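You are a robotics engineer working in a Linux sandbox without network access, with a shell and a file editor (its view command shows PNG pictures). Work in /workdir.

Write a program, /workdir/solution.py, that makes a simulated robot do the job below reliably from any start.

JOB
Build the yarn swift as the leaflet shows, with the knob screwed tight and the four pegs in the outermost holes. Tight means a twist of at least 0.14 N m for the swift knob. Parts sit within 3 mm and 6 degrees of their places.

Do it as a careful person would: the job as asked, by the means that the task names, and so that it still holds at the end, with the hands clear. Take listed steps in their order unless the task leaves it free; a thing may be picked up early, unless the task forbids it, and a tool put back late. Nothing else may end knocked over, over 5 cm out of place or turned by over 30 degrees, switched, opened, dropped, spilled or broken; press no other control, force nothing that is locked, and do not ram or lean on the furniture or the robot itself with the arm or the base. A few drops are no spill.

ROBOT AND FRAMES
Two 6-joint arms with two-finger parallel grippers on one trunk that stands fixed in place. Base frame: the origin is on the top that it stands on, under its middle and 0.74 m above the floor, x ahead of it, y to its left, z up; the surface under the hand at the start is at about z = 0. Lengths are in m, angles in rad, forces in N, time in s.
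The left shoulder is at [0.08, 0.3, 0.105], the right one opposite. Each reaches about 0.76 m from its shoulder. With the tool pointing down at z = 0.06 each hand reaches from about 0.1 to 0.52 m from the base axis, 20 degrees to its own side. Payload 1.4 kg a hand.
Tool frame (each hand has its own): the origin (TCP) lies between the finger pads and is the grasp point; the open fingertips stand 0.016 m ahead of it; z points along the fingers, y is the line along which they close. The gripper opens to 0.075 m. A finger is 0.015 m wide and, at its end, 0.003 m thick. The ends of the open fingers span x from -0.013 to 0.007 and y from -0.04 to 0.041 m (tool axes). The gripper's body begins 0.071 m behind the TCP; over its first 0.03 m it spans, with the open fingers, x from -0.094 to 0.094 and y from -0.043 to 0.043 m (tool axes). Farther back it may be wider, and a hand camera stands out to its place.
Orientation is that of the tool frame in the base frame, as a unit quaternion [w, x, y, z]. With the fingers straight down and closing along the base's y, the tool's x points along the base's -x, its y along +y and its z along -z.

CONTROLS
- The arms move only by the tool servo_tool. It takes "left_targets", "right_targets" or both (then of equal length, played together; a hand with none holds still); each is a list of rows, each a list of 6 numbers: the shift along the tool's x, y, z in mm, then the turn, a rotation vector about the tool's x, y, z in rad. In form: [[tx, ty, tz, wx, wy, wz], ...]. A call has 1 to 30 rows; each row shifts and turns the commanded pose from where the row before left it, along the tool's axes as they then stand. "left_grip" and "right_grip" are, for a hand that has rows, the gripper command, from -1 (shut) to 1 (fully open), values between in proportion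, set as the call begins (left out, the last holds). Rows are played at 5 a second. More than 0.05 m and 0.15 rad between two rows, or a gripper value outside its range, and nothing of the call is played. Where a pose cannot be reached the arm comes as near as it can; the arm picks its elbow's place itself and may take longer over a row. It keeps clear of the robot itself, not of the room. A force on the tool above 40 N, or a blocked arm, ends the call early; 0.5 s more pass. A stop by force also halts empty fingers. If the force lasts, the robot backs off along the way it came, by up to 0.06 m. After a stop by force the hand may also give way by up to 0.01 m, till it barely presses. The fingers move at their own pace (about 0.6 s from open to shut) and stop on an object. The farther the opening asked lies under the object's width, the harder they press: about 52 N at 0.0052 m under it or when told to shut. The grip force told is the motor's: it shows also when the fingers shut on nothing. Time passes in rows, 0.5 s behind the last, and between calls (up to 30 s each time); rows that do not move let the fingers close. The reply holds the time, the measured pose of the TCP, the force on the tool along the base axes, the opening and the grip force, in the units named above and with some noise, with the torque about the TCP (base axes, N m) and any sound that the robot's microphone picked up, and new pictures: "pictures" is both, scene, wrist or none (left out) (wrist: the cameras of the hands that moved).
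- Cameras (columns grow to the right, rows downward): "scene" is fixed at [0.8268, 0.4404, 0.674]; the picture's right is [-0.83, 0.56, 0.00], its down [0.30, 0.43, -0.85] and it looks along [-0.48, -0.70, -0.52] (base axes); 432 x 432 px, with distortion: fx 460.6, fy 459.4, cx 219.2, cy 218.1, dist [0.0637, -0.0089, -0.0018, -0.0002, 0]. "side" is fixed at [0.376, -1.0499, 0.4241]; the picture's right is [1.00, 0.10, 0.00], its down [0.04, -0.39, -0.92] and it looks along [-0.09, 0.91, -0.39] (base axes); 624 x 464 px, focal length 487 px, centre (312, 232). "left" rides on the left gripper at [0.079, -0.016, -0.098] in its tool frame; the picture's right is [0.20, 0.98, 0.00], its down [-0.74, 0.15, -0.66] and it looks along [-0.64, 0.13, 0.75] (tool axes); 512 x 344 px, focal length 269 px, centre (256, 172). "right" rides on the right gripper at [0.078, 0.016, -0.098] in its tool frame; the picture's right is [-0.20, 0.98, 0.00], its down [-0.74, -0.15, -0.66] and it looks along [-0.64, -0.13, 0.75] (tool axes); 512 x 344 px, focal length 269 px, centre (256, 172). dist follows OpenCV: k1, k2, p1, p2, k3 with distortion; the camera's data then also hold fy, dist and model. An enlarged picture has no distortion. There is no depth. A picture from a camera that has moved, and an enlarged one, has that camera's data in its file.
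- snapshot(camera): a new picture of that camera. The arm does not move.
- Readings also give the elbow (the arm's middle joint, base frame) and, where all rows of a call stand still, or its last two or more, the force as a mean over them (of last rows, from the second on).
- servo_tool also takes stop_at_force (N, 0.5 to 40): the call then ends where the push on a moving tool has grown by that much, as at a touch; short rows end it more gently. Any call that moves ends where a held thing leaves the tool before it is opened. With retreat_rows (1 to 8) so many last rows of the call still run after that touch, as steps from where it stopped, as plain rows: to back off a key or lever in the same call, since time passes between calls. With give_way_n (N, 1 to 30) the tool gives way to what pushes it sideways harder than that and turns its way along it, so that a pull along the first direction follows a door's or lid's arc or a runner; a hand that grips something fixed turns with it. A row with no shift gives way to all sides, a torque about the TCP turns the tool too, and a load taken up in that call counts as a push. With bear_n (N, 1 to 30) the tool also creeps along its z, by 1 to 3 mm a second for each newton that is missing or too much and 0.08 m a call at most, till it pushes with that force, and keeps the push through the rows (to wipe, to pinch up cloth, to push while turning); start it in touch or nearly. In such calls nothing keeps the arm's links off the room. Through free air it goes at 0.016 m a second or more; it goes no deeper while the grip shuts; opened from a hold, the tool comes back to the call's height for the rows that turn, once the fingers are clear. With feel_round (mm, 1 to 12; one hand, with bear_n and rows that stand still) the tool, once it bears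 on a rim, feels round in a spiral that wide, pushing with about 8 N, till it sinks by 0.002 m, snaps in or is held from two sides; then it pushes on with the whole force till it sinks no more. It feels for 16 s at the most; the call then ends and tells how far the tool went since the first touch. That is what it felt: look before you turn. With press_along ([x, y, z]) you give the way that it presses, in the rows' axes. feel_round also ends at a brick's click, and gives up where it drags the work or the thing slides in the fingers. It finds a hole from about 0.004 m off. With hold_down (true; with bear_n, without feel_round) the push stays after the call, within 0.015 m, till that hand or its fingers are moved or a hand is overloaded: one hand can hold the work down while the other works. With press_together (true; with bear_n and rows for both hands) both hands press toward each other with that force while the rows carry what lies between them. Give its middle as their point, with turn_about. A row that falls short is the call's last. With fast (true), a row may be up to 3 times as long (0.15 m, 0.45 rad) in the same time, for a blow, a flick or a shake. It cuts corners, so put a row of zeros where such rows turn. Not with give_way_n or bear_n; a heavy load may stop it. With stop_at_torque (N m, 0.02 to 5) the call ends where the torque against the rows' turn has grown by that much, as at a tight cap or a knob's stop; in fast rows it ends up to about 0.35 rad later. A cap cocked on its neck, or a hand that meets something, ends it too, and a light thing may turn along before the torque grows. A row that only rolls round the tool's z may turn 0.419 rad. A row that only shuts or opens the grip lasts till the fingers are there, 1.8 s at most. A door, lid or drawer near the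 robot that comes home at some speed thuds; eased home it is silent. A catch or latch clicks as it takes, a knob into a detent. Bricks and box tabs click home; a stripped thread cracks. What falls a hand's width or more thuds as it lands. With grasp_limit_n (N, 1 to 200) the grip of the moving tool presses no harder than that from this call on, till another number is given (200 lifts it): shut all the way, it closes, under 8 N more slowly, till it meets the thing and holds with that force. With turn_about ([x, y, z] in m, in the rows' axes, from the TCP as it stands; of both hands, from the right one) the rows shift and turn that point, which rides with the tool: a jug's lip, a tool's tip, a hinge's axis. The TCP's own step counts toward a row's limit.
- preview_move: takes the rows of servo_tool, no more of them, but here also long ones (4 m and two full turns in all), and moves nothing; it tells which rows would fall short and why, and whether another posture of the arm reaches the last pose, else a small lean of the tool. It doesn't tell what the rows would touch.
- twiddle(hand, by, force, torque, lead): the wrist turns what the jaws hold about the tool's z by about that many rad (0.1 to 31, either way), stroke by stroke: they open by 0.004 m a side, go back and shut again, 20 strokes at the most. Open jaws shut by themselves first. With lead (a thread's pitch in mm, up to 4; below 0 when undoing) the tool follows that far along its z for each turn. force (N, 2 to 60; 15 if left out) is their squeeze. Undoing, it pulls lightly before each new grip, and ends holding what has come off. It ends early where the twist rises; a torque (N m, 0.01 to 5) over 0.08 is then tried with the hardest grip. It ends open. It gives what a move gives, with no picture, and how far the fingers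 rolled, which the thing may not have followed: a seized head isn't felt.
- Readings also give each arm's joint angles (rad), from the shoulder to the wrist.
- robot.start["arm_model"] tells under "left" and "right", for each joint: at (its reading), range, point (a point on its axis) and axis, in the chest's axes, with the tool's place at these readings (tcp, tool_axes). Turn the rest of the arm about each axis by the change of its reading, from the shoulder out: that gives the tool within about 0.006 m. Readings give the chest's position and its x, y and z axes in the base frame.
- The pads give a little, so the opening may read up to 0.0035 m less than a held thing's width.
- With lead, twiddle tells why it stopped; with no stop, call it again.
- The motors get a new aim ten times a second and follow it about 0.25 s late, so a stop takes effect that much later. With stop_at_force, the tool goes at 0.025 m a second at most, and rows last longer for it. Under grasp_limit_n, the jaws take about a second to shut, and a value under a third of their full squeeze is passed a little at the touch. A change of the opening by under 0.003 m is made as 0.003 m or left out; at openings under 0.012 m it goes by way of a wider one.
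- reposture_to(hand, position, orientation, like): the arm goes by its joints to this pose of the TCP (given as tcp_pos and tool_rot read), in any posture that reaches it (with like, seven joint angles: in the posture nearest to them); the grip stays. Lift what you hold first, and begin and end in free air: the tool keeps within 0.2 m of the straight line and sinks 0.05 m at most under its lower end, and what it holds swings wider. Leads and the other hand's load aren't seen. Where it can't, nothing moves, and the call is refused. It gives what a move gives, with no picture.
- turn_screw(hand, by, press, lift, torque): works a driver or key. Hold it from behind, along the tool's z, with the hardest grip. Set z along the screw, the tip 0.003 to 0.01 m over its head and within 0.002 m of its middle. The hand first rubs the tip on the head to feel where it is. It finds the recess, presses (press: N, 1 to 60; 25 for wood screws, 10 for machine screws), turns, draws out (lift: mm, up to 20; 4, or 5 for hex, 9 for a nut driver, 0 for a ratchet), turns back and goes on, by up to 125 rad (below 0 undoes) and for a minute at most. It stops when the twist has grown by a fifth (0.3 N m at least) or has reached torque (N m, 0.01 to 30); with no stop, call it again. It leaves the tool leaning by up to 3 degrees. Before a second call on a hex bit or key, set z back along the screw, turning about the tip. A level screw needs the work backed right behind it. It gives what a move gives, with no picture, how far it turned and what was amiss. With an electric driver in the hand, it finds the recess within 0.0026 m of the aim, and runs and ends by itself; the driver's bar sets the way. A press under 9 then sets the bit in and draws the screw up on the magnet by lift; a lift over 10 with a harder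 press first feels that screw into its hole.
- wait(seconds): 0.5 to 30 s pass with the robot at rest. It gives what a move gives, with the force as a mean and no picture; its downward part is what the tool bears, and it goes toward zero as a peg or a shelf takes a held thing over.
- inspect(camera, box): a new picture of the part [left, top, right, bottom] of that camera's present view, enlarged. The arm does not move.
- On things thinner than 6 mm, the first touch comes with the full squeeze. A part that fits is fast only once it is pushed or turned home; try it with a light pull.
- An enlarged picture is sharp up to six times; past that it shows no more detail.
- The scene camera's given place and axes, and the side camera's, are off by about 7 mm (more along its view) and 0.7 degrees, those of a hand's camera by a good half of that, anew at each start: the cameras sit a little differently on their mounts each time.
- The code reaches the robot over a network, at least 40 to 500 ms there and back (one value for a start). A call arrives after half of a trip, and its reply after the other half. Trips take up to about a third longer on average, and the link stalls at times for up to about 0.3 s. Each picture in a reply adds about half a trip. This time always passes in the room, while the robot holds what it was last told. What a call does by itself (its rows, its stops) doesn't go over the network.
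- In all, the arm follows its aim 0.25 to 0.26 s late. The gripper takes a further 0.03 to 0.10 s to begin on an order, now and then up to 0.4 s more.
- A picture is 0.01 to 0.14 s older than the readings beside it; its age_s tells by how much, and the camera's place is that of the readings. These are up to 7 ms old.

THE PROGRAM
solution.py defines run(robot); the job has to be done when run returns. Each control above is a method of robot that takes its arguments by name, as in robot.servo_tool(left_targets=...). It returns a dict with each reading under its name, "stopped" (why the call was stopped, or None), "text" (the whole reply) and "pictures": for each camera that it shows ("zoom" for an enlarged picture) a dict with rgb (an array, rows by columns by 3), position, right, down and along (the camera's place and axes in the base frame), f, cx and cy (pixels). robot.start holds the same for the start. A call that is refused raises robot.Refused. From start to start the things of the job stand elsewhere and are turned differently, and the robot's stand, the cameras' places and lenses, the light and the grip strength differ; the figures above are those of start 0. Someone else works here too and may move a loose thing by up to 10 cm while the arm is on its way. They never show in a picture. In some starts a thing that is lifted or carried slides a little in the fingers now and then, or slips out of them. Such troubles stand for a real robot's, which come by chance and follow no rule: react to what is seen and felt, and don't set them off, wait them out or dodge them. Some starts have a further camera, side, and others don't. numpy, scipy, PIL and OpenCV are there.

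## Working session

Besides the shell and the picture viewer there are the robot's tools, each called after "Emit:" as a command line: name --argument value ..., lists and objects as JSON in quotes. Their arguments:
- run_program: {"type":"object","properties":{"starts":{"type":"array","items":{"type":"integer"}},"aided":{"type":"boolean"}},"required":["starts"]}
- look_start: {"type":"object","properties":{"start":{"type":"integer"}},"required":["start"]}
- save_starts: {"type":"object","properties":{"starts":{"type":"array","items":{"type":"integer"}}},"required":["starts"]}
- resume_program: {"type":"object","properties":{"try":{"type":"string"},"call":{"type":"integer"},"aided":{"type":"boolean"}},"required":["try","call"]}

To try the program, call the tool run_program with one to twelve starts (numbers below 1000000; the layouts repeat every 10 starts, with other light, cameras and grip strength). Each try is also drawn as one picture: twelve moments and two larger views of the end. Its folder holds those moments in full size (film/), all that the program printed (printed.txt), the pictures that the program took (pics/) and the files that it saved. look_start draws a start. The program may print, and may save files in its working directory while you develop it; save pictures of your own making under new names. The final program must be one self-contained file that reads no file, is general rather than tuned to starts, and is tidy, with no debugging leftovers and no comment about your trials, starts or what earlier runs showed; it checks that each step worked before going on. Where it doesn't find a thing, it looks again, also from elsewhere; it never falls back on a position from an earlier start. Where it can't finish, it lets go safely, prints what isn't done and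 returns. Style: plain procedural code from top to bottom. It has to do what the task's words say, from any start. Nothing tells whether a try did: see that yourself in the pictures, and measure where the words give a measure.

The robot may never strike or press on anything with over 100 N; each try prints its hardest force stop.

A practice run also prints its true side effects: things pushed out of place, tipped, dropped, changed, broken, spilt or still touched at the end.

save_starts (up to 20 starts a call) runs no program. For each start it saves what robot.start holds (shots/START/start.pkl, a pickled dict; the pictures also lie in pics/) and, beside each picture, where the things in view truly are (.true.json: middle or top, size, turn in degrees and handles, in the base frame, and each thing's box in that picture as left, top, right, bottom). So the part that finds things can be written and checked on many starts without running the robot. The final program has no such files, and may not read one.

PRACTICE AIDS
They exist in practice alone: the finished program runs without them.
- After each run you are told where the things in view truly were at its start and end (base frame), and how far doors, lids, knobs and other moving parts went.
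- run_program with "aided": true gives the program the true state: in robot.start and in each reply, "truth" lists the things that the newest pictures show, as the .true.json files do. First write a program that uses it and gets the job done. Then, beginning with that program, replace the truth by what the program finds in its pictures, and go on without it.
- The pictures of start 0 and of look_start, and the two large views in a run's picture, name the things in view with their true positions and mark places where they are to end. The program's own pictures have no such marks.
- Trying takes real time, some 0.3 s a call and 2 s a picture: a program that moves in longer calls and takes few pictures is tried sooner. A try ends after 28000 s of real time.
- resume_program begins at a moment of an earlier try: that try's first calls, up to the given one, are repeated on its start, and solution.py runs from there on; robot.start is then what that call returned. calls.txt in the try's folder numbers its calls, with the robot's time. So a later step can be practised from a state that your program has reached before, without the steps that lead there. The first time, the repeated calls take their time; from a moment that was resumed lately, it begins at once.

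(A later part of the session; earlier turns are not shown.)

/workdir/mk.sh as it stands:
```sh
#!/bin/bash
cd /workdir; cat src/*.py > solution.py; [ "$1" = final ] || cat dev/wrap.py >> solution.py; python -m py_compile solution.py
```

```bash
cd /workdir && cat src/c_edges.py src/d_scene.py
```

```text
# ---------------------------------------------------------------- fitting shapes to the edges in a picture
# A "body" is a shape with a pose in the camera's frame.

def project(picture, points):
    return points[..., :2] / np.maximum(points[..., 2:], 1e-3) * picture['f'] + [picture['cx'], picture['cy']] - 0.5


def rays_of(picture, pixels):
    pixels = np.asarray(pixels, float)
    return np.concatenate([(pixels + 0.5 - [picture['cx'], picture['cy']]) / picture['f'], np.ones(pixels.shape[:-1] + (1,))], -1)


def in_frame(picture, pixels):
    """Which pixels lie within the picture and above the gripper's body."""
    height, width = picture['rgb'].shape[:2]
    return (pixels > 5).all(-1) & (pixels < [width - 5, 0.82 * height]).all(-1)


def cast(bodies, rays):
    """What each ray meets first: its depth, the body's number, the stuff and the normal."""
    depth, owner = np.full(len(rays), np.inf), np.full(len(rays), -1)
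    stuff, normal = np.full(len(rays), TABLE), np.zeros((len(rays), 3))
    ways = unit(rays)
    for number, (form, frame) in enumerate(bodies):
        for body in form['solids']:
            middle = place(frame, body['middle'])
            near = np.flatnonzero(np.maximum(ways @ middle, 0) ** 2 >= middle @ middle - body['radius'] ** 2)
            if not len(near):
                continue
            normals = body['normals'] @ frame[:3, :3].T
            slope = rays[near] @ normals.T
            reach = (body['offsets'] + normals @ frame[:3, 3]) / np.where(np.abs(slope) < 1e-12, 1e-12, slope)
            entering = np.where(slope < 0, reach, -np.inf)
            face, enter = entering.argmax(1), entering.max(1)
            hit = (enter < np.where(slope >= 0, reach, np.inf).min(1)) & (enter > 0) & (enter < depth[near])
            index = near[hit]
            depth[index], owner[index], stuff[index], normal[index] = enter[hit], number, body['stuff'], normals[face[hit]]
    return depth, owner, stuff, normal


def edges_in_view(picture, bodies, up):
    """The edge points that the picture should show, each with the change of look across it."""
    found = []
    for number, (form, frame) in enumerate(bodies):
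        point = place(frame, form['point'])
        left, right = form['left'] @ frame[:3, :3].T, form['right'] @ frame[:3, :3].T
        faces_left, faces_right = np.sum(left * point, 1) < 0, np.sum(right * point, 1) < 0
        crease = faces_left & faces_right & (np.sum(left * right, 1) < 0.5)
        pixel = project(picture, point)
        keep = np.where(form['rim'], np.sum(left * unit(point), 1) < -0.3, (faces_left != faces_right) | crease)
        keep &= (point[:, 2] > 0.02) & (point[:, 2] < 0.6) & in_frame(picture, pixel)
        index = np.flatnonzero(keep)
        along = project(picture, point[index] + form['tangent'][index] @ frame[:3, :3].T) - pixel[index]
        across = unit(along)[:, ::-1] * [1, -1]
        inward = project(picture, point[index] + right[index] * MM) - pixel[index]
        across[form['rim'][index] & (np.sum(across * inward, 1) < 0)] *= -1
        found.append(dict(body=np.full(len(index), number), index=index, local=form['point'][index], point=point[index],
                          pixel=pixel[index], across=across, length=np.linalg.norm(along, axis=1), rim=form['rim'][index],
                          round=form['round'][index], left=left[index], right=right[index]))
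    edges = {key: np.concatenate([entry[key] for entry in found]) for key in found[0]}
    depth = cast(bodies, edges['point'] / edges['point'][:, 2:])[0]
    edges = subset(edges, depth > edges['point'][:, 2] - 0.7 * MM)
    count = len(edges['body'])
    beside = np.vstack([edges['pixel'] - 2 * edges['across'], edges['pixel'] + 2 * edges['across']])
    depth, owner, stuff, normal = [value.reshape(2, count, *value.shape[1:]) for value in cast(bodies, rays_of(picture, beside))]
    own = owner == edges['body']
    adjoining = own & (edges['round'] | (np.maximum(np.sum(normal * edges['left'], 2), np.sum(normal * edges['right'], 2)) > 0.9))
    behind = ~adjoining & (depth > edges['point'][:, 2] - 3 * MM)
    same_face = (stuff[0] == stuff[1]) & (np.sum(normal[0] * normal[1], 1) > 0.5)
    look = LOOKS[stuff]
    look[..., 2] -= np.where(owner < 0, 0, 0.45 * (1 - np.clip(normal @ up, 0, 1)) * (stuff != FINGER))
    edges['contrast'] = np.where(edges['rim'][:, None], [0, 0, -0.9], look[1] - look[0])
    edges['stuff'] = stuff.T
    plain = adjoining.any(0) & (adjoining | behind).all(0) & ~same_face
    plain &= np.linalg.norm(edges['contrast'], axis=1) > 0.15
    plain &= (stuff != STEEL).all(0) & ((stuff != TABLE).all(0) | (stuff == RED).any(0) | (stuff == FINGER).any(0))
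    return subset(edges, np.where(edges['rim'], own.all(0) & same_face, plain) & (edges['length'] > 0.2))


def subset(table, choice):
    return {key: value[choice] for key, value in table.items()}


def look_of(rgb):
    logs = np.log(rgb + 6.0)
    return np.stack([logs[..., 0] - logs[..., 1], logs[..., 1] - logs[..., 2], np.log(rgb.mean(-1) + 6.0)], -1)


def sample(image, pixels):
    pixels = pixels.astype(np.float32)
    return cv2.remap(image, pixels[..., 0], pixels[..., 1], cv2.INTER_LINEAR, borderMode=cv2.BORDER_REPLICATE)


def edge_scores(picture, edges, reach):
    """How well the picture shows each edge at half-pixel steps across it, from 0 to 1, and the colours there."""
    offsets = np.arange(-2 * reach - 8, 2 * reach + 9) / 2
    pixels = edges['pixel'][:, None] + offsets[:, None] * edges['across'][:, None]
    sideways = edges['across'][:, None, ::-1] * [0.8, -0.8] * ~edges['rim'][:, None, None]
    image = picture['rgb'].astype(np.float32)
    colours = sum(sample(image, pixels + k * sideways) for k in (-1, 0, 1)) / 3
    look = look_of(colours) * [1, 1, 0.45]
    wanted = edges['contrast'] * [1, 1, 0.45]
    size = np.maximum(np.linalg.norm(wanted, axis=1), 0.12)
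    step = look[:, 11:-5] - look[:, 5:-11]
    along = np.einsum('ijk,ik->ij', step, unit(wanted))
    aside = np.sqrt(np.maximum(np.sum(step ** 2, 2) - along ** 2, 0))
    return (along - 0.4 * aside) / size[:, None], colours


def match_edges(picture, edges, reach):
    """For each edge up to three places across it where the picture shows such an edge, with their scores."""
    score, colours = edge_scores(picture, edges, reach)
    peak = np.zeros_like(score)
    inner = score[:, 1:-1]
    peak[:, 1:-1] = np.where((inner > score[:, :-2]) & (inner >= score[:, 2:]) & (inner > 0.2), inner, 0)
    best = np.argsort(-peak, 1)[:, :3]
    rows = np.arange(len(score))[:, None]
    window = colours[rows[..., None], best[..., None] + 8 + np.arange(-5, 6)]
    change = unit(window[:, :, -2:].mean(2) - window[:, :, :2].mean(2))
    slope = np.maximum(np.einsum('ijkc,ijc->ijk', np.diff(window, axis=2), change), 0) ** 2
    shift = slope @ (np.arange(10) - 4.5) / np.maximum(slope.sum(2), 1e-6)
    return (best + shift) / 2 - reach, np.minimum(peak[rows, best], 1)


def best_shift(picture, edges, reach):
    """The shift in the picture at which the most edges are met."""
    score = np.clip(edge_scores(picture, edges, reach)[0], 0, 1).astype(np.float32)
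    score = cv2.blur(cv2.dilate(score, np.ones((1, 7))), (5, 1))
    grid = np.mgrid[-reach:reach + 1:2, -reach:reach + 1:2].reshape(2, -1).T
    grid = grid[np.linalg.norm(grid, axis=1) <= reach]
    column = np.rint((edges['across'] @ grid.T + reach) * 2).astype(int)
    weight = np.minimum(edges['length'], 6) * np.where(edges['rim'], 2, 1)
    total = weight @ np.take_along_axis(score, column, 1)
    return grid[np.argmax(total * (1 - 0.1 * np.sum(grid ** 2, 1) / reach ** 2))]


# ---------------------------------------------------------------- the scene: what is where
# Each thing has a pose on another thing (or in the room), the pose that was expected, and the doubt about that.

FIXED = six(0, 0, 0, 0, 0, 0)
LYING = six(1.2, 1.2, 0, 0, 0, 0.6)
READ = six(3, 3, 3, 0.7, 0.7, 0.7)
GRIPPED = six(2, 0.7, 1.5, 0.7, 1.5, 1)


def thing(kind, frame, doubt, on=None):
    return SimpleNamespace(kind=kind, pose=frame, expected=frame, doubt=doubt, on=on, seen=0.0, support=1.0)


def chain(scene, name):
    """The thing's name, and the names of all that it rests on."""
    return [name] + chain(scene, scene[name].on) if name else []


def where(scene, name):
    return where(scene, scene[name].on) @ scene[name].pose if name else np.eye(4)


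def frames_in_camera(scene):
    room = inverse(where(scene, 'camera'))
    return {name: room @ where(scene, name) for name in scene}


def scene_edges(scene, picture, fingers):
    """The edges in view, with their thing's name: those of the fingers, or those that no finger adjoins."""
    frames = frames_in_camera(scene)
    names = [name for name in scene if scene[name].kind]
    edges = edges_in_view(picture, [(SHAPES[scene[name].kind], frames[name]) for name in names], where(scene, 'camera')[2, :3])
    edges['name'] = np.array(names)[edges['body']]
    at_finger = edges['stuff'] == FINGER
    if fingers:
        edges['contrast'] = np.sign(edges['contrast'][:, 2:]) * [0.1, 0.2, 1.0]
        return subset(edges, ~at_finger.all(1) & (edges['local'][:, 2] > -50 * MM))
    return subset(edges, ~at_finger.any(1))


def fit(scene, picture, reaches, fingers=False):
    """A copy of the scene, moved within its doubts till its edges meet those in the picture."""
    scene = {name: copy(item) for name, item in scene.items()}
    for reach in reaches:
        edges = scene_edges(scene, picture, fingers)
        if not len(edges['name']):
            break
        offsets, scores = match_edges(picture, edges, reach)
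        own = {name: edges['name'] == name for name in scene}
        rides = {name: sum(own[other] for other in scene if name in chain(scene, other)) - (name in chain(scene, 'camera'))
                 for name in scene if scene[name].doubt.any()}
        free = [name for name in rides if np.any(rides[name]) or name == 'hand']
        stiffness = 1 / np.maximum(np.concatenate([scene[name].doubt for name in free]), 1e-7) ** 2
        for scale in np.geomspace(reach / 1.5, reach / 6, 4):
            frames = frames_in_camera(scene)
            point = np.zeros_like(edges['point'])
            for name in scene:
                point[own[name]] = place(frames[name], edges['local'][own[name]])
            misses = offsets - np.sum((project(picture, point) - edges['pixel']) * edges['across'], 1)[:, None]
            trust = scores / (1 + (misses / scale) ** 2) ** 2
            best = np.arange(len(trust)), trust.argmax(1)
            weight = trust[best] * np.minimum(edges['length'], 6) / 6 / max(scale, 1.2) ** 2
            pull = np.c_[edges['across'], -np.sum(edges['across'] * point[:, :2], 1) / point[:, 2]] * picture['f'] / point[:, 2:]
            slopes = np.hstack([np.c_[pull @ frames[name][:3, :3], np.cross(point - frames[name][:3, 3], pull) @ frames[name][:3, :3]]
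                                * rides[name][:, None] for name in free])
            back = np.concatenate([step_between(scene[name].pose, scene[name].expected) for name in free])
            steps = np.linalg.solve(slopes.T @ (slopes * weight[:, None]) + np.diag(stiffness),
                                    slopes.T @ (weight * misses[best]) + stiffness * back)
            for name, step in zip(free, steps.reshape(-1, 6)):
                scene[name].pose = nudge(scene[name].pose, step)
    return scene


def judge(scene, picture):
    """Notes for each thing how much of its edge should show and what share does, in its worst direction.

    Returns the length of edge that is met, less that which is missed."""
    edges = scene_edges(scene, picture, False)
    met = np.zeros(len(edges['name']), bool)
    if len(met):
        offsets, scores = match_edges(picture, edges, 3)
        met = ((np.abs(offsets) < 1.3) & (scores > 0)).any(1)
    frames = frames_in_camera(scene)
    for name, item in scene.items():
        own = subset(edges, edges['name'] == name)
        pull = np.c_[own['across'], -np.sum(own['across'] * own['point'][:, :2], 1) / own['point'][:, 2]]
        pull = unit(pull @ frames[name][:3, :2]) * np.sqrt(own['length'])[:, None]
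        found = pull[met[edges['name'] == name]]
        item.shown, item.met = np.sum(pull ** 2), np.sum(found ** 2)
        item.seen = np.linalg.eigvalsh(pull.T @ pull)[0]
        item.support = eigh(found.T @ found + 2 * np.eye(2), pull.T @ pull + 3 * np.eye(2), eigvals_only=True)[0]
    return edges['length'] @ np.where(met, 1, -1)


def shifted_camera(scene, picture, reach):
    """A copy of the scene with the hand turned about its camera so that the most edges in the room are met."""
    edges = scene_edges(scene, picture, False)
    edges = subset(edges, np.array(['hand' not in chain(scene, name) for name in edges['name']], bool))
    across, down = best_shift(picture, edges, reach) / picture['f'] if len(edges['name']) else (0, 0)
    hand = copy(scene['hand'])
    hand.pose = nudge(where(scene, 'camera'), [0, 0, 0, down, -across, 0]) @ inverse(scene['camera'].pose)
    return {**scene, 'hand': hand}


def follow_picture(scene, picture, reach):
    """The better of two fits: from the expected view, and from the one that a search within reach finds."""
    fits = [fit(scene, picture, (10, 5, 3))]
    shifted = shifted_camera(scene, picture, reach)
    if np.linalg.norm(step_between(shifted['hand'].pose, scene['hand'].pose)[3:]) * picture['f'] > 5:
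        fits.append(fit(shifted, picture, (10, 5, 3)))
    return max(fits, key=lambda fitted: judge(fitted, picture))
```

```bash
cd /workdir && cat src/e_arm.py src/g_plan.py
```

```text
# ---------------------------------------------------------------- the arm
# The true joint angles are the readings plus a bias, which each picture renews. The readings trail the
# command by the friction's play, and by a sag that each free move renews.

JOINTS = [0, 1, 3, 4, 5, 6]
PLAY = np.array([0.007, 0.010, 0.012, 0.011, 0.011, 0.011])
DOWN = np.diag([-1.0, 1.0, -1.0])
STILL = [0.0] * 6
OPEN = 75 * MM


def arm_of(start, hand):
    model = start['arm_model'][hand]
    chest = pose(np.eye(3), start['chest position'])
    points = place(chest, model['point'])[JOINTS]
    return SimpleNamespace(axes=unit(np.array(model['axis']))[JOINTS], points=points, base=points[0] * [1, 1, 0],
                           at=np.array(model['at'])[JOINTS], limits=np.array(model['range'])[JOINTS],
                           tool=chest @ pose(turn(turn_vector(np.array(model['tool_axes']).T)), model['tcp']))


def forward(arm, joints):
    """The tool's pose, and how each joint shifts and turns it."""
    frame, axes, points = np.eye(4), [], []
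    for axis, point, angle in zip(arm.axes, arm.points, joints - arm.at):
        axes.append(frame[:3, :3] @ axis)
        points.append(place(frame, point))
        rotation = turn(axis * angle)
        frame = frame @ pose(rotation, point - rotation @ point)
    frame = frame @ arm.tool
    return frame, np.c_[np.cross(axes, frame[:3, 3] - np.array(points)), axes].T


def tool_at(arm, joints):
    return forward(arm, joints)[0]


def bearing(arm, position):
    return np.arctan2(position[1] - arm.base[1], position[0] - arm.base[0])


def joints_for(arm, frame, joints=None):
    """The joint angles for a tool pose, whatever their limits; not numbers where there are none."""
    if joints is None:
        azimuth = bearing(arm, frame[:3, 3])
        joints = np.array([azimuth, 0.2, 1.8, 1.1, 1.57, wrap(azimuth - yaw_of(frame) - np.pi)])
    for _ in range(20):
        reached, slopes = forward(arm, joints)
        error = np.r_[frame[:3, 3] - reached[:3, 3], turn_vector(frame[:3, :3] @ reached[:3, :3].T)]
        if np.abs(error).max() < 1e-6:
            return joints
        step = np.linalg.lstsq(slopes, error, rcond=1e-6)[0]
        joints = joints + step * min(1, 0.5 / np.abs(step).max())
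    return np.full(6, np.nan)


def joint_room(job, joints):
    """How far the nearest joint is from its limit."""
    room = np.minimum(joints - job.bias - job.arm.limits[:, 0], job.arm.limits[:, 1] - joints + job.bias).min()
    return room if np.isfinite(room) else -1.0


def read_pose(reply, hand):
    w, x, y, z = reply[hand + '_tool_rot']
    return pose(Rotation.from_quat([x, y, z, w]).as_matrix(), reply[hand + '_tcp_pos'])


def camera_pose(picture):
    axes = np.array([picture['right'], picture['down'], picture['along']]).T
    return pose(turn(turn_vector(axes)), picture['position'])


def note(job, reply):
    """Takes a reply's readings into the scene."""
    job.reply = reply
    job.joints = joints_for(job.arm, read_pose(reply, job.hand), np.array(reply[job.hand + '_joint angles'])[JOINTS])
    job.width = reply[job.hand + '_width']
    job.scene['hand'].pose = job.scene['hand'].expected = tool_at(job.arm, job.joints + job.bias)
    job.scene['finger -'].pose, job.scene['finger +'].pose = flat(0, -job.width / 2, 0), flat(0, job.width / 2, 0)


def servo(job, rows, opening=None, **options):
    if opening is not None:
        options[job.hand + '_grip'] = float(np.clip(2 * opening / OPEN - 1, -1, 1))
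    note(job, job.robot.servo_tool(**{job.hand + '_targets': rows}, **options))
    if job.reply['stopped']:
        job.command = job.joints + job.sag


def play(job, commands, **options):
    """Sends joint commands as rows."""
    for first in range(0, len(commands), 30):
        frames = [tool_at(job.arm, joints) for joints in [job.command] + commands[first:first + 30]]
        rows = [(step_between(a, b) / np.repeat([MM, 1], 3)).tolist() for a, b in zip(frames, frames[1:])]
        job.command = commands[first:first + 30][-1]
        servo(job, rows, **options)
        if job.reply['stopped']:
            raise Setback('the move was stopped: ' + str(job.reply['stopped']))


def follow(job, path, free=True, **options):
    """Goes through true joint angles, leading each joint by its play in the way that it has to go."""
    before, slack = job.joints + job.bias, job.command - job.joints - job.sag
    commands, travelled = [], np.zeros(6)
    for joints in path:
        step = joints - before
        slack = np.clip(slack + 15 * step, np.minimum(slack, -PLAY), np.maximum(slack, PLAY))
        travelled = np.where(travelled * step > 0, travelled + step, step)
        commands.append(np.clip(joints - job.bias + job.sag + slack, *(job.arm.limits + [0.01, -0.01]).T))
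        before = joints
    play(job, commands, **options)
    if free:
        slack = job.command - job.joints - job.sag
        job.sag += 0.5 * (slack - np.where(np.abs(travelled) > 0.02, np.sign(travelled) * PLAY, np.clip(slack, -PLAY, PLAY)))


def line(job, joints, goal, pace):
    """The joint angles along a straight way to the goal, in steps of the given length."""
    start = tool_at(job.arm, joints)
    step = step_between(start, goal)
    count = int(max(np.linalg.norm(step[:3]) / pace, np.linalg.norm(step[3:]) / 0.08)) + 1
    path = [joints]
    for share in np.arange(1, count + 1) / count:
        path.append(joints_for(job.arm, nudge(start, step * share), path[-1]))
        if joint_room(job, path[-1]) < min(0, joint_room(job, joints)):
            return path[1:-1]
    return path[1:]


def sweep(job, first, last):
    """The joint angles between two postures, setting off and arriving gently."""
    slopes = [forward(job.arm, first + share * (last - first))[1] @ (last - first) for share in (0, 0.5, 1)]
    count = int(max(max(np.linalg.norm(slope[:3]) / 0.018, np.linalg.norm(slope[3:]) / 0.06) for slope in slopes)) + 2
    return [first + (last - first) * (1 - np.cos(np.pi * i / count)) / 2 for i in range(1, count + 1)]


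def go_straight(job, goal, pace=8 * MM, **options):
    path = line(job, job.joints + job.bias, goal, pace)
    if not path:
        raise Setback('a pose is out of reach')
    follow(job, path, **options)


def set_fingers(job, opening, **options):
    servo(job, [STILL] * 3, opening, **options)


# ---------------------------------------------------------------- planning grips and ways

PEGS = ['peg 1', 'peg 2', 'peg 3', 'peg 4']
ROUND = ('spacer', 'knob', 'peg')
BODY = np.array([(x, y, -71) for x in range(-45, 106, 15) for y in range(-90, 91, 15) if x <= 45 or abs(y) <= 45]) * MM


def hand_points(opening):
    fingers = [place(flat(0, side * opening / 2, 0), SHAPES[name]['point'][::2]) for side, name in ((-1, 'finger -'), (1, 'finger +'))]
    return np.vstack(fingers + [BODY])


def distances(job, points, skip=()):
    """How far each point is from the robot's column and the things in the room, up to 40 mm."""
    found = np.maximum(np.linalg.norm(points[:, :2] - job.arm.base[:2], axis=1) - 0.06, points[:, 2] - 0.13).clip(max=40 * MM)
    if 'board' not in skip:
        found = np.minimum(found, points[:, 2] - MAT_TOP)
    for name, item in job.scene.items():
        if name in skip or name == 'board' or 'hand' in chain(job.scene, name):
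            continue
        local, form = place(inverse(where(job.scene, name)), points), SHAPES[item.kind]
        near = np.flatnonzero((np.abs(local - UP * form['size'][2] / 2) < form['size'] / 2 + 40 * MM).all(1))
        for body in form['solids']:
            found[near] = np.minimum(found[near], (local[near] @ body['normals'].T - body['offsets']).max(1))
    return found


def clearance(job, frames, points, skip=()):
    return distances(job, np.vstack([place(frame, points) for frame in frames]), skip).min()


def carried_points(job):
    held = [place(item.pose, SHAPES[item.kind]['point'][::2]) for name, item in job.scene.items() if name == job.held]
    return np.vstack([hand_points(job.width)] + held)


def best_turn(job, kind, frame, grip, rise, opening, skip):
    """Of the poses that are the same for such a part, the one where the hand has most room and reach, and its merit."""
    options = []
    for yaw in np.arange(-180, 180, 15 if kind in ROUND else 180) * DEG:
        tool = frame @ flat(0, 0, 0, yaw) @ grip
        low = joints_for(job.arm, tool)
        if joint_room(job, low) < 0.03:
            continue
        reach = min(joint_room(job, low), joint_room(job, joints_for(job.arm, raised(tool, rise), low)))
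        room = clearance(job, [tool, raised(tool, rise)], hand_points(opening), skip)
        options.append((min(reach / 0.15, room / (10 * MM), 1) - 0.05 * abs(low[5]), yaw))
    merit, yaw = max(options, default=(-9, 0))
    return frame @ flat(0, 0, 0, yaw), merit


def rise_from(job, joints, height):
    """The way straight up to that height of the tool, as far as the arm reaches."""
    start = tool_at(job.arm, joints)
    path = line(job, joints, raised(start, height - start[2, 3]), 10 * MM) if height > start[2, 3] else []
    return [joints] + [step for step in path if joint_room(job, step) > 0.03]


def plan_way(job, goal):
    """The lowest way up, across and down to a pose on which the hand and its load keep clear of everything."""
    first, last, points = job.joints + job.bias, joints_for(job.arm, goal), carried_points(job)
    if joint_room(job, last) < 0:
        raise Setback('a pose is out of reach')
    best = (-1, None)
    for height in np.arange(min(job.scene['hand'].pose[2, 3], goal[2, 3]), 0.21, 15 * MM):
        up, down = rise_from(job, first, height), rise_from(job, last, height)
        middle = tool_at(job.arm, (up[-1] + down[-1]) / 2)
        ways = [sweep(job, up[-1], down[-1])]
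        for radius in (0.26, 0.19):
            over = job.arm.base + unit((middle[:3, 3] - job.arm.base) * [1, 1, 0]) * radius + UP * height
            via = joints_for(job.arm, pose(middle[:3, :3], over), up[-1])
            if joint_room(job, via) > 0.03:
                ways.append(sweep(job, up[-1], via) + sweep(job, via, down[-1]))
        for way in ways:
            room = clearance(job, [tool_at(job.arm, joints) for joints in [up[-1]] + way], points)
            if room > best[0]:
                best = (room, up[1:] + way + down[-2::-1])
            if room > 13 * MM:
                return best[1]
    if best[0] < 3 * MM:
        raise Setback('there is no clear way')
    return best[1]


def cross_points(half_length, half_width, height):
    side = np.array([(x, y, height) for x in np.linspace(-half_length, half_length, 21) for y in (-half_width, half_width)])
    return np.vstack([side, side[:, [1, 0, 2]]])


def plan_site(job):
    """The foot's nearest pose at which the whole swift has room on the mat and all its holes can be reached."""
    foot, board = job.scene['foot'].pose, inverse(job.scene['board'].pose)
    shifts = np.array(list(product(np.arange(-0.12, 0.121, 0.015), np.arange(-0.12, 0.121, 0.015), np.arange(-90, 90, 5) * DEG)))
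    sites = np.array([foot @ flat(x, y, 0, yaw) for x, y, yaw in shifts])

    def spread(points):
        return np.einsum('nij,pj->npi', sites[:, :3, :3], points) + sites[:, None, :3, 3]

    def room(points, skip):
        return distances(job, spread(points).reshape(-1, 3), ['foot', 'board'] + skip).reshape(len(sites), -1).min(1)

    on_mat = (SHAPES['board']['size'][:2] / 2 - np.abs(place(board, spread(cross_points(0.11, 0.018, 0)))[..., :2])).min((1, 2))
    radii = np.linalg.norm((spread(cross_points(0.18, 0, 0)[[0, 41, 42, 83]]) - job.arm.base)[..., :2], axis=2)
    reach = np.minimum(radii.min(1) - 0.115, 0.38 - radii.max(1))
    keep = (on_mat > 0) & (reach > 0)
    if not keep.any():
        raise Setback('there is no room for the swift')
    sites, shifts, on_mat, reach = sites[keep], shifts[keep], on_mat[keep], reach[keep]
    feet = np.minimum(room(cross_points(0.11, 0.018, 0.01), ['cross foot']), room(cross_points(0.11, 0.018, 0.01)[:42], []))
    arms = room(cross_points(0.2, 0.015, 0.01), ['cross foot', 'spacer', 'lower arm'])
    merit = np.min([on_mat / 0.01, reach / 0.02, feet / 0.02, arms / 0.015], 0).clip(max=1)
    best = np.argmax(merit - 2 * np.linalg.norm(shifts[:, :2], axis=1) - 0.1 * np.abs(shifts[:, 2]) - 0.1 * shifts.round(6).any(1))
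    if merit[best] < 0.2:
        raise Setback('there is no room for the swift')
    return sites[best]
```

```bash
cd /workdir && cat src/h_handle.py src/z_run.py dev/wrap.py
```

```text
# ---------------------------------------------------------------- looking, taking and placing

def view_now(job):
    hand = {name: copy(job.scene[name]) for name in ('hand', 'finger -', 'finger +')}
    return SimpleNamespace(picture=job.reply['pictures'][job.hand], joints=job.joints, hand=hand)


def settle_scene(scene):
    for item in scene.values():
        if item.on is None:
            item.expected = item.pose


def look(job):
    """Takes a picture and fits the scene to it."""
    servo(job, [STILL], pictures='wrist')
    job.scene = follow_picture(job.scene, job.reply['pictures'][job.hand], 24)
    job.bias = joints_for(job.arm, job.scene['hand'].pose, job.joints + job.bias) - job.joints
    settle_scene(job.scene)


def travel(job, goal, **options):
    follow(job, plan_way(job, goal), **options)


def creep(job, goal, point, tolerance):
    """Corrects by the readings till a point of the tool is level with its place at the goal."""
    for _ in range(5):
        go_straight(job, goal)
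        miss = place(job.scene['hand'].pose, point) - place(goal, point)
        if np.linalg.norm(miss * [1, 1, 0.4]) < tolerance:
            return


def grips(kind):
    """Tool poses on a part that leave its joint free; a leaning tool reaches farther."""
    along, height, leans = {'foot': (0.036, 0.020, (0, 10)), 'cross foot': (0.036, 0.020, (0, 10)),
                            'lower arm': (0.034, 0.019, (0, 10)), 'upper arm': (0.034, 0.019, (0, 10)),
                            'spacer': (0, 0.0185, (0,)), 'knob': (0, 0.0225, (0,)), 'peg': (0, 0.055, (20, 10))}[kind]
    return [pose(turn([0, -lean * DEG, 0]) @ DOWN, [along, 0, height]) for lean in leans]


def pick(job, name):
    """Takes a part and lifts it a little."""
    kind = job.scene[name].kind
    width = SHAPES[kind]['size'][1]
    opening = width + 20 * MM
    options = [(*best_turn(job, kind, where(job.scene, name), grip, 30 * MM, opening, ['board', name]), grip) for grip in grips(kind)]
    frame, merit, grip = max(options, key=lambda option: min(option[1], 0.7))
    if merit < -0.1:
        raise Setback(f'the {name} cannot be reached')
    job.scene[name] = thing(kind, frame, LYING)
    set_fingers(job, opening)
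    depth = min(SHAPES[kind]['size'][2], 20 * MM if kind == 'foot' else 1) - grip[2, 3] + 16 * MM
    travel(job, raised(frame @ grip, min(depth, 25 * MM) + 18 * MM))
    look(job)
    for height in (min(depth, 25 * MM) + 4 * MM, 0):
        creep(job, raised(where(job.scene, name) @ grip, height), np.zeros(3), 0.8 * MM)
        look(job)
    set_fingers(job, 0)
    look(job)
    job.scene[name] = thing(kind, inverse(job.scene['hand'].pose) @ where(job.scene, name), GRIPPED, 'hand')
    job.held = name
    go_straight(job, raised(job.scene['hand'].pose, 22 * MM))
    look(job)


def miss_of(job, base, seat):
    """How far the held part is from a seat on its base, along the seat's axes."""
    return step_between(where(job.scene, base) @ seat, where(job.scene, job.held))


def hand_over(job, base, seat, height):
    return raised(where(job.scene, base) @ seat, height) @ inverse(job.scene[job.held].pose)


def line_up(job, base, seat, height, tolerance):
    """Looks and corrects till the held part is straight above its seat."""
    for _ in range(8):
        creep(job, hand_over(job, base, seat, height), job.scene[job.held].pose[:3, 3], 0.8 * tolerance)
        look(job)
        miss = miss_of(job, base, seat)
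        if np.linalg.norm(miss[:2]) < tolerance and abs(miss[2] - height) < 1.2 * MM and np.abs(miss[3:]).max() < 0.8 * DEG:
            return


def carry_to(job, base, seat, height):
    """Brings the held part above its seat; returns the seat, turned as suits the hand."""
    item = job.scene[job.held]
    frame, merit = best_turn(job, item.kind, where(job.scene, base) @ seat, inverse(item.pose), height, job.width + 12 * MM, ['board'])
    if merit < -0.5:
        raise Setback(f'the place for the {job.held} cannot be reached')
    seat = inverse(where(job.scene, base)) @ frame
    travel(job, hand_over(job, base, seat, height))
    look(job)
    return seat


def push_in(job, base, seat, mouth, depth):
    """Lowers the held part through the mouth of a fit; where it catches, lifts it and aims anew."""
    for _ in range(6):
        line_up(job, base, seat, mouth + 2.5 * MM, 0.5 * MM)
        go_straight(job, hand_over(job, base, seat, mouth - depth), 2 * MM, free=False)
        look(job)
        if miss_of(job, base, seat)[2] < mouth - 2.5 * MM:
            return
    raise Setback(f'the {job.held} does not go in')


def let_go(job, base, seat, doubt):
    """Opens the fingers a little and rises."""
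    name, job.held = job.held, None
    job.scene[name] = thing(job.scene[name].kind, seat, doubt, base)
    set_fingers(job, job.width + 14 * MM)
    follow(job, rise_from(job, job.joints + job.bias, job.scene['hand'].pose[2, 3] + 25 * MM))
    look(job)


# ---------------------------------------------------------------- the job

def begin(robot):
    start = robot.start
    board = board_in(start['pictures'].values())
    hand = 'right' if board[1, 3] < 0 else 'left'
    mount = inverse(read_pose(start, hand)) @ camera_pose(start['pictures'][hand])
    scene = {'hand': thing(None, np.eye(4), READ), 'camera': thing(None, mount, FIXED, 'hand'),
             'finger -': thing('finger -', np.eye(4), FIXED, 'hand'), 'finger +': thing('finger +', np.eye(4), FIXED, 'hand'),
             'board': thing('board', board, FIXED)}
    job = SimpleNamespace(robot=robot, hand=hand, arm=arm_of(start, hand), scene=scene, bias=np.zeros(6), sag=np.zeros(6), held=None)
    note(job, start)
    job.command = job.joints
    return job


def above(job, azimuth, radius, height):
    return pose(turn(UP * azimuth) @ DOWN, job.arm.base + [radius * np.cos(azimuth), radius * np.sin(azimuth), height])


def survey(job):
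    ends = sorted(bearing(job.arm, end) for end in place(job.scene['board'].pose, [[-0.28, 0, 0], [0.28, 0, 0]]))
    azimuths = np.linspace(*ends, 4)
    views = []
    for azimuth, radius in [(a, 0.28) for a in azimuths] + [(a, 0.15) for a in azimuths[::-1]]:
        follow(job, sweep(job, job.joints + job.bias, joints_for(job.arm, above(job, azimuth, radius, 0.145))))
        servo(job, [STILL], pictures='wrist')
        views.append(view_now(job))
    job.scene['camera'].pose = fit_mount(job.scene, [view.picture for view in views])
    job.scene['board'].pose, job.bias = fit_board(job, views)
    for view in views:
        view.hand['hand'] = thing(None, tool_at(job.arm, view.joints + job.bias), READ)
    for name in ('lower arm', 'upper arm', 'foot', 'cross foot', 'rack', 'knob', 'spacer'):
        find_part(job.scene, views, name, name)
        if name == 'rack':
            holes = [job.scene['rack'].pose @ flat(x * MM, 0, 2 * MM) for x in (-82.5, -27.5, 27.5, 82.5)]
            for peg, hole in zip(PEGS, sorted(holes, key=lambda hole: np.linalg.norm(hole[:3, 3] - job.arm.base))):
                job.scene[peg] = thing('peg', hole, LYING)
    for view in views + views:
        job.scene = fit(seen_from(job.scene, view), view.picture, (10, 5, 3))
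        settle_scene(job.scene)
    job.bias = joints_for(job.arm, job.scene['hand'].pose, job.joints + job.bias) - job.joints


def set_foot(job):
    site = plan_site(job)
    pick(job, 'foot')
    seat = carry_to(job, None, site, 15 * MM)
    creep(job, hand_over(job, None, seat, 4 * MM), np.zeros(3), 1 * MM)
    go_straight(job, hand_over(job, None, seat, -0.5 * MM), 3 * MM, free=False)
    look(job)
    lying = where(job.scene, 'foot')
    let_go(job, None, flat(*lying[:2, 3], MAT_TOP, yaw_of(lying)), LYING)


def thread_on(job, name, base, seat, notch, doubt):
    pick(job, name)
    mouth = BOLT_TOP + MAT_TOP - (where(job.scene, base) @ seat)[2, 3]
    seat = carry_to(job, base, seat, mouth + 12 * MM)
    push_in(job, base, seat, mouth, 7 * MM)
    if notch:
        go_straight(job, hand_over(job, base, seat, notch + 3 * MM), 4 * MM, free=False)
        go_straight(job, hand_over(job, base, seat, notch - 7 * MM), 2 * MM, free=False)
        look(job)
    go_straight(job, hand_over(job, base, seat, -1 * MM), 3 * MM, free=False)
    look(job)
    let_go(job, base, seat, doubt)


def screw_knob(job):
    pick(job, 'knob')
    seat = carry_to(job, 'foot', flat(0, 0, 50 * MM), 25 * MM)
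    line_up(job, 'foot', seat, 13 * MM, 0.5 * MM)
    go_straight(job, hand_over(job, 'foot', seat, 4 * MM), 2 * MM, free=False)
    look(job)
    for _ in range(2):
        note(job, job.robot.twiddle(hand=job.hand, by=20, force=15, torque=0.2, lead=1.25))
        job.command = job.joints + job.sag
        print(job.reply['text'][:300], job.reply['stopped'], [l for l in job.reply['text'].split('\n') if not l.startswith(('left', 'right', 'chest'))])
        look(job)
    let_go(job, 'foot', seat, six(0.4, 0.4, 3, 0.3, 0.3, 0))


def set_peg(job, name, base, along):
    pick(job, name)
    seat = carry_to(job, base, flat(along, 0, 2 * MM), 30 * MM)
    push_in(job, base, seat, 16 * MM, 7 * MM)
    go_straight(job, hand_over(job, base, seat, -1.5 * MM), 3 * MM, free=False)
    look(job)
    let_go(job, base, seat, six(0.4, 0.4, 3, 2, 2, 0))


def run(robot):
    job = begin(robot)
    survey(job)
    set_foot(job)
    thread_on(job, 'cross foot', 'foot', flat(0, 0, 0, np.pi / 2), 20 * MM, six(0.3, 0.3, 1, 0.3, 0.3, 1))
    thread_on(job, 'spacer', 'foot', flat(0, 0, 20 * MM), 0, six(0.4, 0.4, 1, 0.3, 0.3, 0))
    thread_on(job, 'lower arm', 'foot', flat(0, 0, 32 * MM), 0, six(0.3, 0.3, 1, 0.3, 0.3, 4))
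    thread_on(job, 'upper arm', 'lower arm', flat(0, 0, 0, np.pi / 2), 18 * MM, six(0.3, 0.3, 1, 0.3, 0.3, 1))
    screw_knob(job)
    holes = [(arm, side * 0.18) for arm in ('lower arm', 'upper arm') for side in (-1, 1)]
    holes.sort(key=lambda hole: -np.linalg.norm(place(where(job.scene, hole[0]), [hole[1], 0, 0]) - job.scene['rack'].pose[:3, 3]))
    for name, hole in zip(PEGS, holes):
        set_peg(job, name, *hole)
    travel(job, above(job, 0, 0.22, 0.17))


# ---- development logging
import pickle as _pk, traceback as _tb, sys as _sys, time as _time
_LOG = []; _TXT = []; _N = [0]
np.set_printoptions(precision=2, suppress=True, linewidth=220)
def _say(*a): _TXT.append(' '.join(str(x) for x in a))
def _stack():
    f = _sys._getframe(2); out = []
    while f and f.f_code.co_name != '_real_run' and len(out) < 9:
        n = f.f_code.co_name
        if n not in ('run', 'wrapped', '<module>'): out.append(n)
        if n == 'run': break
        f = f.f_back
    return '<'.join(out[:3])
_look = look
def look(job, *a, **k):
    before = job.scene['hand'].pose
    try: return _look(job, *a, **k)
    finally:
        r = job.reply; sc = {n: copy(i) for n, i in job.scene.items()}
        f = _sys._getframe(1).f_locals
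        m = miss_of(job, f['base'], f['seat']) / six(1,1,1,1,1,1) if job.held and 'seat' in f and 'base' in f else ''
        if isinstance(m, str) and 'grip' in f and 'name' in f and f['name'] in sc: m = 'g' + str(step_between(where(sc, f['name']) @ f['grip'], sc['hand'].pose) / six(1,1,1,1,1,1))
        _LOG.append(dict(picture=r['pictures'].get(job.hand), scene=sc, truth=r.get('truth'), tag=_stack(), call=_N[0], held=job.held, bias=job.bias, joints=job.joints, command=job.command, sag=job.sag.copy()))
        low = {n: (round(i.seen), round(i.support, 2)) for n, i in sc.items() if i.kind and i.seen > 10 and i.support < 0.6}
        _say(f'#{len(_LOG)-1} c{_N[0]} {_stack()} [{job.held}] w{job.width*1000:.1f} F{np.array(r[job.hand+"_ft_force"]).round(0)}', m, low or '')
class _R:
    def __init__(s, r): s.r = r; s.start = r.start; s.Refused = r.Refused; s.calls = []
    def __getattr__(s, n):
        def call(**k):
            out = getattr(s.r, n)(**k); _N[0] += 1
            s.calls.append((n, k, {a: b for a, b in out.items() if a not in ('pictures',)}))
            if out.get('stopped'): _say('   STOP', n, out['stopped'])
            extra = [l for l in out['text'].split('\n') if l.strip() and not l.startswith(('left', 'right', 'chest', 'clock')) and 'picture' not in l]
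            if extra: _say('   TEXT', n, extra)
            return out
        return call
_real_run = run
def run(robot):
    r = _R(robot)
    try: _real_run(r)
    except Exception: _say(_tb.format_exc()); print(_tb.format_exc()[-700:])
    _pk.dump((robot.start, _LOG, r.calls), open('log.pkl', 'wb')); open('log.txt', 'w').write('\n'.join(_TXT) + '\n')
```

```bash
cd /workdir && cat src/f_find.py && ./mk.sh && ls runs
```

```text
# ---------------------------------------------------------------- finding the board and the parts
# Pictures are redrawn as seen from straight above, on a grid of cells in a given frame.

def from_above(image, picture, camera, frame, xs, ys, height):
    """The image's values on a level grid; not numbers where the picture does not reach."""
    points = place(inverse(camera) @ frame, np.stack([*np.meshgrid(xs, ys), np.full((len(ys), len(xs)), height)], -1))
    slope = points[..., :2] / np.maximum(points[..., 2:], 1e-3)
    spread = np.minimum(np.sum(slope ** 2, -1, keepdims=True), 2)
    k1, k2 = picture.get('dist', (0, 0))[:2]
    pixels = slope * (1 + k1 * spread + k2 * spread ** 2) * picture['f'] + [picture['cx'], picture['cy']] - 0.5
    values = sample(image.astype(np.float32), np.clip(pixels, -9, 9999))
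    values[(pixels < 0).any(-1) | (pixels > image.shape[1::-1]).any(-1)] = np.nan
    return values


def stencil(length, width, yaw, cell, reach):
    """How far each cell of a square lies outside a turned rectangle, along it and across it."""
    x, y = np.meshgrid(*[np.arange(-int(reach / cell), int(reach / cell) + 1) * cell] * 2)
    return np.abs(x * np.cos(yaw) + y * np.sin(yaw)) - length / 2, np.abs(y * np.cos(yaw) - x * np.sin(yaw)) - width / 2


def mean_over(image, mask):
    return cv2.filter2D(image, -1, (mask / mask.sum()).astype(np.float32), borderType=cv2.BORDER_CONSTANT)


def purple_of(picture):
    """The thin purple lines in a picture."""
    look = look_of(cv2.GaussianBlur(picture['rgb'], (0, 0), 0.7).astype(np.float32))
    purple = (look[..., 0] - look[..., 1] > 0.25) & (look[..., 1] < -0.08) & (look[..., 0] > -0.05)
    return purple & (look[..., 0] + look[..., 1] < 0.25)


def board_in(pictures):
    """The board's rough pose from its purple binding, or None."""
    cell, (length, width, _) = 8 * MM, SHAPES['board']['size']
    xs, ys = np.arange(-0.4, 1.0, cell), np.arange(-1.0, 1.0, cell)
    shown = np.zeros((len(ys), len(xs)), np.float32)
    for picture in pictures:
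        purple = cv2.dilate(purple_of(picture).astype(np.uint8), np.ones((3, 3)))
        shown = np.fmax(shown, from_above(purple, picture, camera_pose(picture), np.eye(4), xs, ys, MAT_TOP))
    near = cv2.GaussianBlur(cv2.dilate(shown, np.ones((3, 3))), (0, 0), 1)
    found = []
    for yaw in np.arange(0, 180, 2) * DEG:
        outside = np.maximum(*stencil(length - cell, width - cell, yaw, cell, 0.38))
        score = mean_over(near, np.abs(outside) < cell / 2) - 2 * mean_over(near, outside < -5 * cell)
        row, column = np.unravel_index(score.argmax(), score.shape)
        found.append((score.max(), xs[column], ys[row], yaw))
    score, x, y, yaw = max(found)
    return flat(x, y, 0, yaw) if score > 0.3 else None


def fit_mount(scene, pictures):
    """Where the camera sits on the hand, from the outline of the fingers against a bright background."""
    picture = {**pictures[0], 'rgb': np.sort([picture['rgb'] for picture in pictures], 0)[-2]}
    hand = {name: copy(scene[name]) for name in ('hand', 'camera', 'finger -', 'finger +')}
    given, hand['camera'].doubt = hand['camera'].pose, six(4, 4, 6, 0.45, 0.45, 0.45)
    edges = scene_edges(hand, picture, True)
    score = cv2.dilate(np.clip(edge_scores(picture, edges, 40)[0], 0, 1), np.ones((1, 5)))
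    shifts = np.array(list(product(range(-10, 11), range(-10, 11), range(-16, 17, 2)))) * MM
    offsets = np.sum((project(picture, edges['point'] - shifts[:, None]) - edges['pixel']) * edges['across'], 2)
    met = score[np.arange(len(score)), np.rint(2 * np.clip(offsets + 40, 0, 80)).astype(int)] @ edges['length']
    hand['camera'].pose = given @ flat(*shifts[met.argmax()])
    return fit(hand, picture, (8, 6, 4, 3), fingers=True)['camera'].pose


def fit_board(job, views):
    """The board's pose and the joints' bias at which the binding lies on the board's outline in all views."""
    rays = []
    for view in views:
        pixels = np.argwhere(purple_of(view.picture))[:, ::-1]
        pixels = pixels[in_frame(view.picture, pixels)]
        rays.append(rays_of(view.picture, pixels[::len(pixels) // 300 + 1]))
    rough, half = job.scene['board'].pose, SHAPES['board']['size'][:2] / 2 - 3 * MM

    def misses(values):
        board, found = rough @ flat(values[0], values[1], 0, values[2]), [values / np.repeat([0.05, 0.02], [3, 6])]
        for view, ways in zip(views, rays):
            camera = inverse(board) @ tool_at(job.arm, view.joints + values[3:]) @ job.scene['camera'].pose
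            ways = ways @ camera[:3, :3].T
            reach = (camera[2, 3] - 6 * MM) / np.maximum(-ways[:, 2], 0.1)
            found.append(np.max(np.abs(camera[:2, 3] + ways[:, :2] * reach[:, None]) - half, 1) / (0.02 * reach))
        return np.concatenate(found)

    values = np.zeros(9)
    for scale in (6, 2, 1):
        values = least_squares(misses, values, loss='cauchy', f_scale=scale, x_scale=0.01, max_nfev=15).x
    return rough @ flat(values[0], values[1], 0, values[2]), values[3:]


def covered(scene, picture):
    """The pixels that known things, the fingers and the gripper's body take up."""
    height, width = picture['rgb'].shape[:2]
    mask, frames = np.zeros((height, width), np.uint8), frames_in_camera(scene)
    for name, item in scene.items():
        for body in SHAPES[item.kind]['solids'] if item.kind not in (None, 'board') else []:
            corners = place(frames[name], body['corners'])
            outline = np.clip(project(picture, corners[corners[:, 2] > 0.01]), -9999, 9999)
            if len(outline) > 2:
                cv2.fillConvexPoly(mask, cv2.convexHull(outline.astype(np.int32)), 1)
    pixels = np.stack(np.meshgrid(np.arange(width), np.arange(height)), -1)
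    return (cv2.dilate(mask, np.ones((7, 7))) > 0) | ~in_frame(picture, pixels)


def seen_from(scene, view):
    """The scene with the hand and its fingers as they were for an earlier picture."""
    return {**scene, **view.hand}


def likeness(scene, view, stuff):
    """How much each pixel looks like that stuff, from 0 to 1; not numbers where known things hide the mat."""
    scene, picture = seen_from(scene, view), view.picture
    look = look_of(cv2.GaussianBlur(picture['rgb'], (0, 0), 0.8).astype(np.float32))
    hidden = covered(scene, picture)
    grey = ~hidden & (np.abs(look[..., :2]) < 0.2).all(-1)
    if grey.any():
        look -= np.median(look[grey], 0)
    wood = np.clip((look[..., 1] - 0.08) / 0.12, 0, 1)
    red = np.clip((look[..., 0] - 0.55 * look[..., 1] - 0.11) / 0.08, 0, 1)
    white = np.clip(0.4 + look[..., 2] / 0.6, 0, 1)
    like = red * wood if stuff == RED else white * (1 - wood) if stuff == WHITE else wood * (1 - red)
    return np.where(hidden, np.nan, like)


def candidates(scene, views, kind, attitude):
    """The likeliest poses of a part of that kind that rests on the mat in that attitude."""
    cell, form, board = 3 * MM, SHAPES[kind], scene['board'].pose
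    corners = place(attitude, form['point'])
    (length, width, _), low = np.ptp(corners, axis=0), corners.min(0)
    half = SHAPES['board']['size'][:2] / 2
    xs, ys = [np.arange(-side - 0.06, side + 0.06, cell) for side in half]
    layers = np.array([from_above(likeness(scene, view, form['stuff']), view.picture, where(seen_from(scene, view), 'camera'),
                                  board, xs, ys, MAT_TOP + 10 * MM) for view in views])
    known = np.isfinite(layers).sum(0)
    like = np.where(known > 0, np.nansum(layers, 0) / np.maximum(known, 1), 0.4).astype(np.float32)
    like[(np.abs(ys)[:, None] > half[1] - 6 * MM) | (np.abs(xs) > half[0] - 6 * MM)] = 0.4
    yaws = np.arange(0, np.pi, 10 * MM / length) if length > 1.5 * width else [0.0]
    scores = []
    for yaw in yaws:
        along, across = stencil(length, width, yaw, cell, length / 2 + 0.025)
        outside = np.maximum(along, across) if len(yaws) > 1 else np.hypot(along + length / 2, across + width / 2) - width / 2
        inside, around = outside < -2 * MM, (outside > 4 * MM) & (outside < 16 * MM)
        ends = np.abs(along) < 16 * MM
        against = around * (1 + 3 * ends) + 100 * (kind == 'spacer') * (outside < 4 * MM - width / 2)
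        scores.append(mean_over(like, inside * (1 + 3 * ends)) - mean_over(like, against))
    score, best = np.max(scores, 0), np.argmax(scores, 0)
    peaks = np.argwhere((score == cv2.dilate(score, np.ones((13, 13)))) & (score > max(0.08, 0.5 * score.max())))
    centring = flat(-low[0] - length / 2, -low[1] - width / 2, MAT_TOP - low[2]) @ attitude
    return [board @ flat(xs[column], ys[row], 0, yaws[best[row, column]]) @ centring
            for row, column in sorted(peaks, key=lambda peak: -score[tuple(peak)])[:4]]


def weigh(scene, views, kind, frame):
    """Fits a part at a rough pose; returns the share and the length of its edge that the views show, and its pose."""
    def with_part(view):
        return {**seen_from(scene, view), 'new': thing(kind, frame, six(8, 8, 0, 0, 0, 3))}

    def in_sight(view):
        edges = scene_edges(with_part(view), view.picture, False)
        return edges['length'][edges['name'] == 'new'].sum()

    best = sorted(views, key=in_sight)[-3:]
    for view in best:
        frame = fit(with_part(view), view.picture, (12, 6, 3))['new'].pose
    met = shown = 0
    for view in best:
        fitted = fit(with_part(view), view.picture, (6, 3))
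        judge(fitted, view.picture)
        met, shown = met + fitted['new'].met, shown + fitted['new'].shown
    return met / (shown + 20), 2 * met - shown, frame


def find_part(scene, views, name, kind):
    """Puts a part into the scene where the views show it best; returns whether they do."""
    twin = {'foot': 'cross foot', 'cross foot': 'foot', 'lower arm': 'upper arm', 'upper arm': 'lower arm'}.get(kind)
    best = 0.6
    for frame in candidates(scene, views, kind, np.eye(4)):
        share, gain, fitted = weigh(scene, views, kind, frame)
        if share > best and (not twin or gain > weigh(scene, views, twin, fitted)[1]):
            best, found = share, fitted
        if best > 0.8:
            break
    if best > 0.6:
        scene[name] = thing(kind, found, LYING)
    return best


002_start2
003_start0
004_start0
005_start0
005_start2
005_start3
005_start8
006_start0
006_start11
006_start14
006_start17
006_start3
006_start8
007_start1
007_start13
007_start15
007_start17
007_start19
007_start2
007_start3
007_start5
007_start6
007_start9
```

Emit:
run_program --starts '[1]' --aided true

```text
start 1: the program ran to its end; ended at 250 s after 167 calls; force stops 0; side effects: none; picture: runs/008_start1/film.png
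truly, at the start (base frame, m): swift foot middle [0.233, -0.35, 0.038], turned 90.0 degrees; cross foot middle [0.258, -0.59, 0.018], turned -180.0 degrees; nylon spacer middle [0.178, -0.515, 0.014], turned -90.0 degrees; swift arm middle [0.363, -0.335, 0.017], turned 90.0 degrees; swift arm middle [0.426, -0.335, 0.017], turned 90.0 degrees; yarn peg middle [0.388, -0.075, 0.056], turned -90.0 degrees; yarn peg middle [0.333, -0.075, 0.056], turned -90.0 degrees; yarn peg middle [0.278, -0.075, 0.056], turned -90.0 degrees; yarn peg middle [0.223, -0.075, 0.056], turned -90.0 degrees; swift knob middle [0.208, -0.175, 0.02], turned -90.0 degrees; swift parts board middle [0.288, -0.35, 0.013], turned 90.0 degrees
truly, at the end (base frame, m): swift foot middle [0.171, -0.323, 0.038], turned 90.0 degrees; cross foot middle [0.232, -0.322, 0.032], turned -141.0 degrees; nylon spacer middle [0.235, -0.329, 0.048], turned 0.0 degrees; swift arm middle [0.24, -0.333, 0.062], turned 123.0 degrees; swift arm middle [0.238, -0.304, 0.078], turned 149.0 degrees; yarn peg middle [0.388, -0.075, 0.056], turned -90.0 degrees; yarn peg middle [0.333, -0.075, 0.056], turned -90.0 degrees; yarn peg middle [0.278, -0.075, 0.056], turned -90.0 degrees; yarn peg middle [0.223, -0.075, 0.056], turned -90.0 degrees; swift knob middle [0.208, -0.175, 0.02], turned -90.0 degrees; swift parts board middle [0.288, -0.35, 0.013], turned 90.0 degrees; yarn swift leaflet middle [-0.14, -0.317, 0.133], turned 96.0 degrees
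3], 0.8 * tolerance)
    ~~~~~^^^^^^^^^^^^^^^^^^^^^^^^^^^^^^^^^^^^^^^^^^^^^^^^^^^^^^^^^^^^^^^^^^^^^^^^^^^^^^^^^^^^^^^^^^^
  File "solution.py", line 911, in creep
    go_straight(job, goal)
    ~~~~~~~~~~~^^^^^^^^^^^
  File "solution.py", line 573, in go_straight
    follow(job, path, **options)
    ~~~~~~^^^^^^^^^^^^^^^^^^^^^^
  File "solution.py", line 543, in follow
    play(job, commands, **options)
    ~~~~^^^^^^^^^^^^^^^^^^^^^^^^^^
  File "solution.py", line 530, in play
    raise Setback('the move was stopped: ' + str(job.reply['stopped']))
<run_path>.Setback: the move was stopped: stopped in row 5 (right hand): the held thing left the tool; the commanded pose is now the measured one
```

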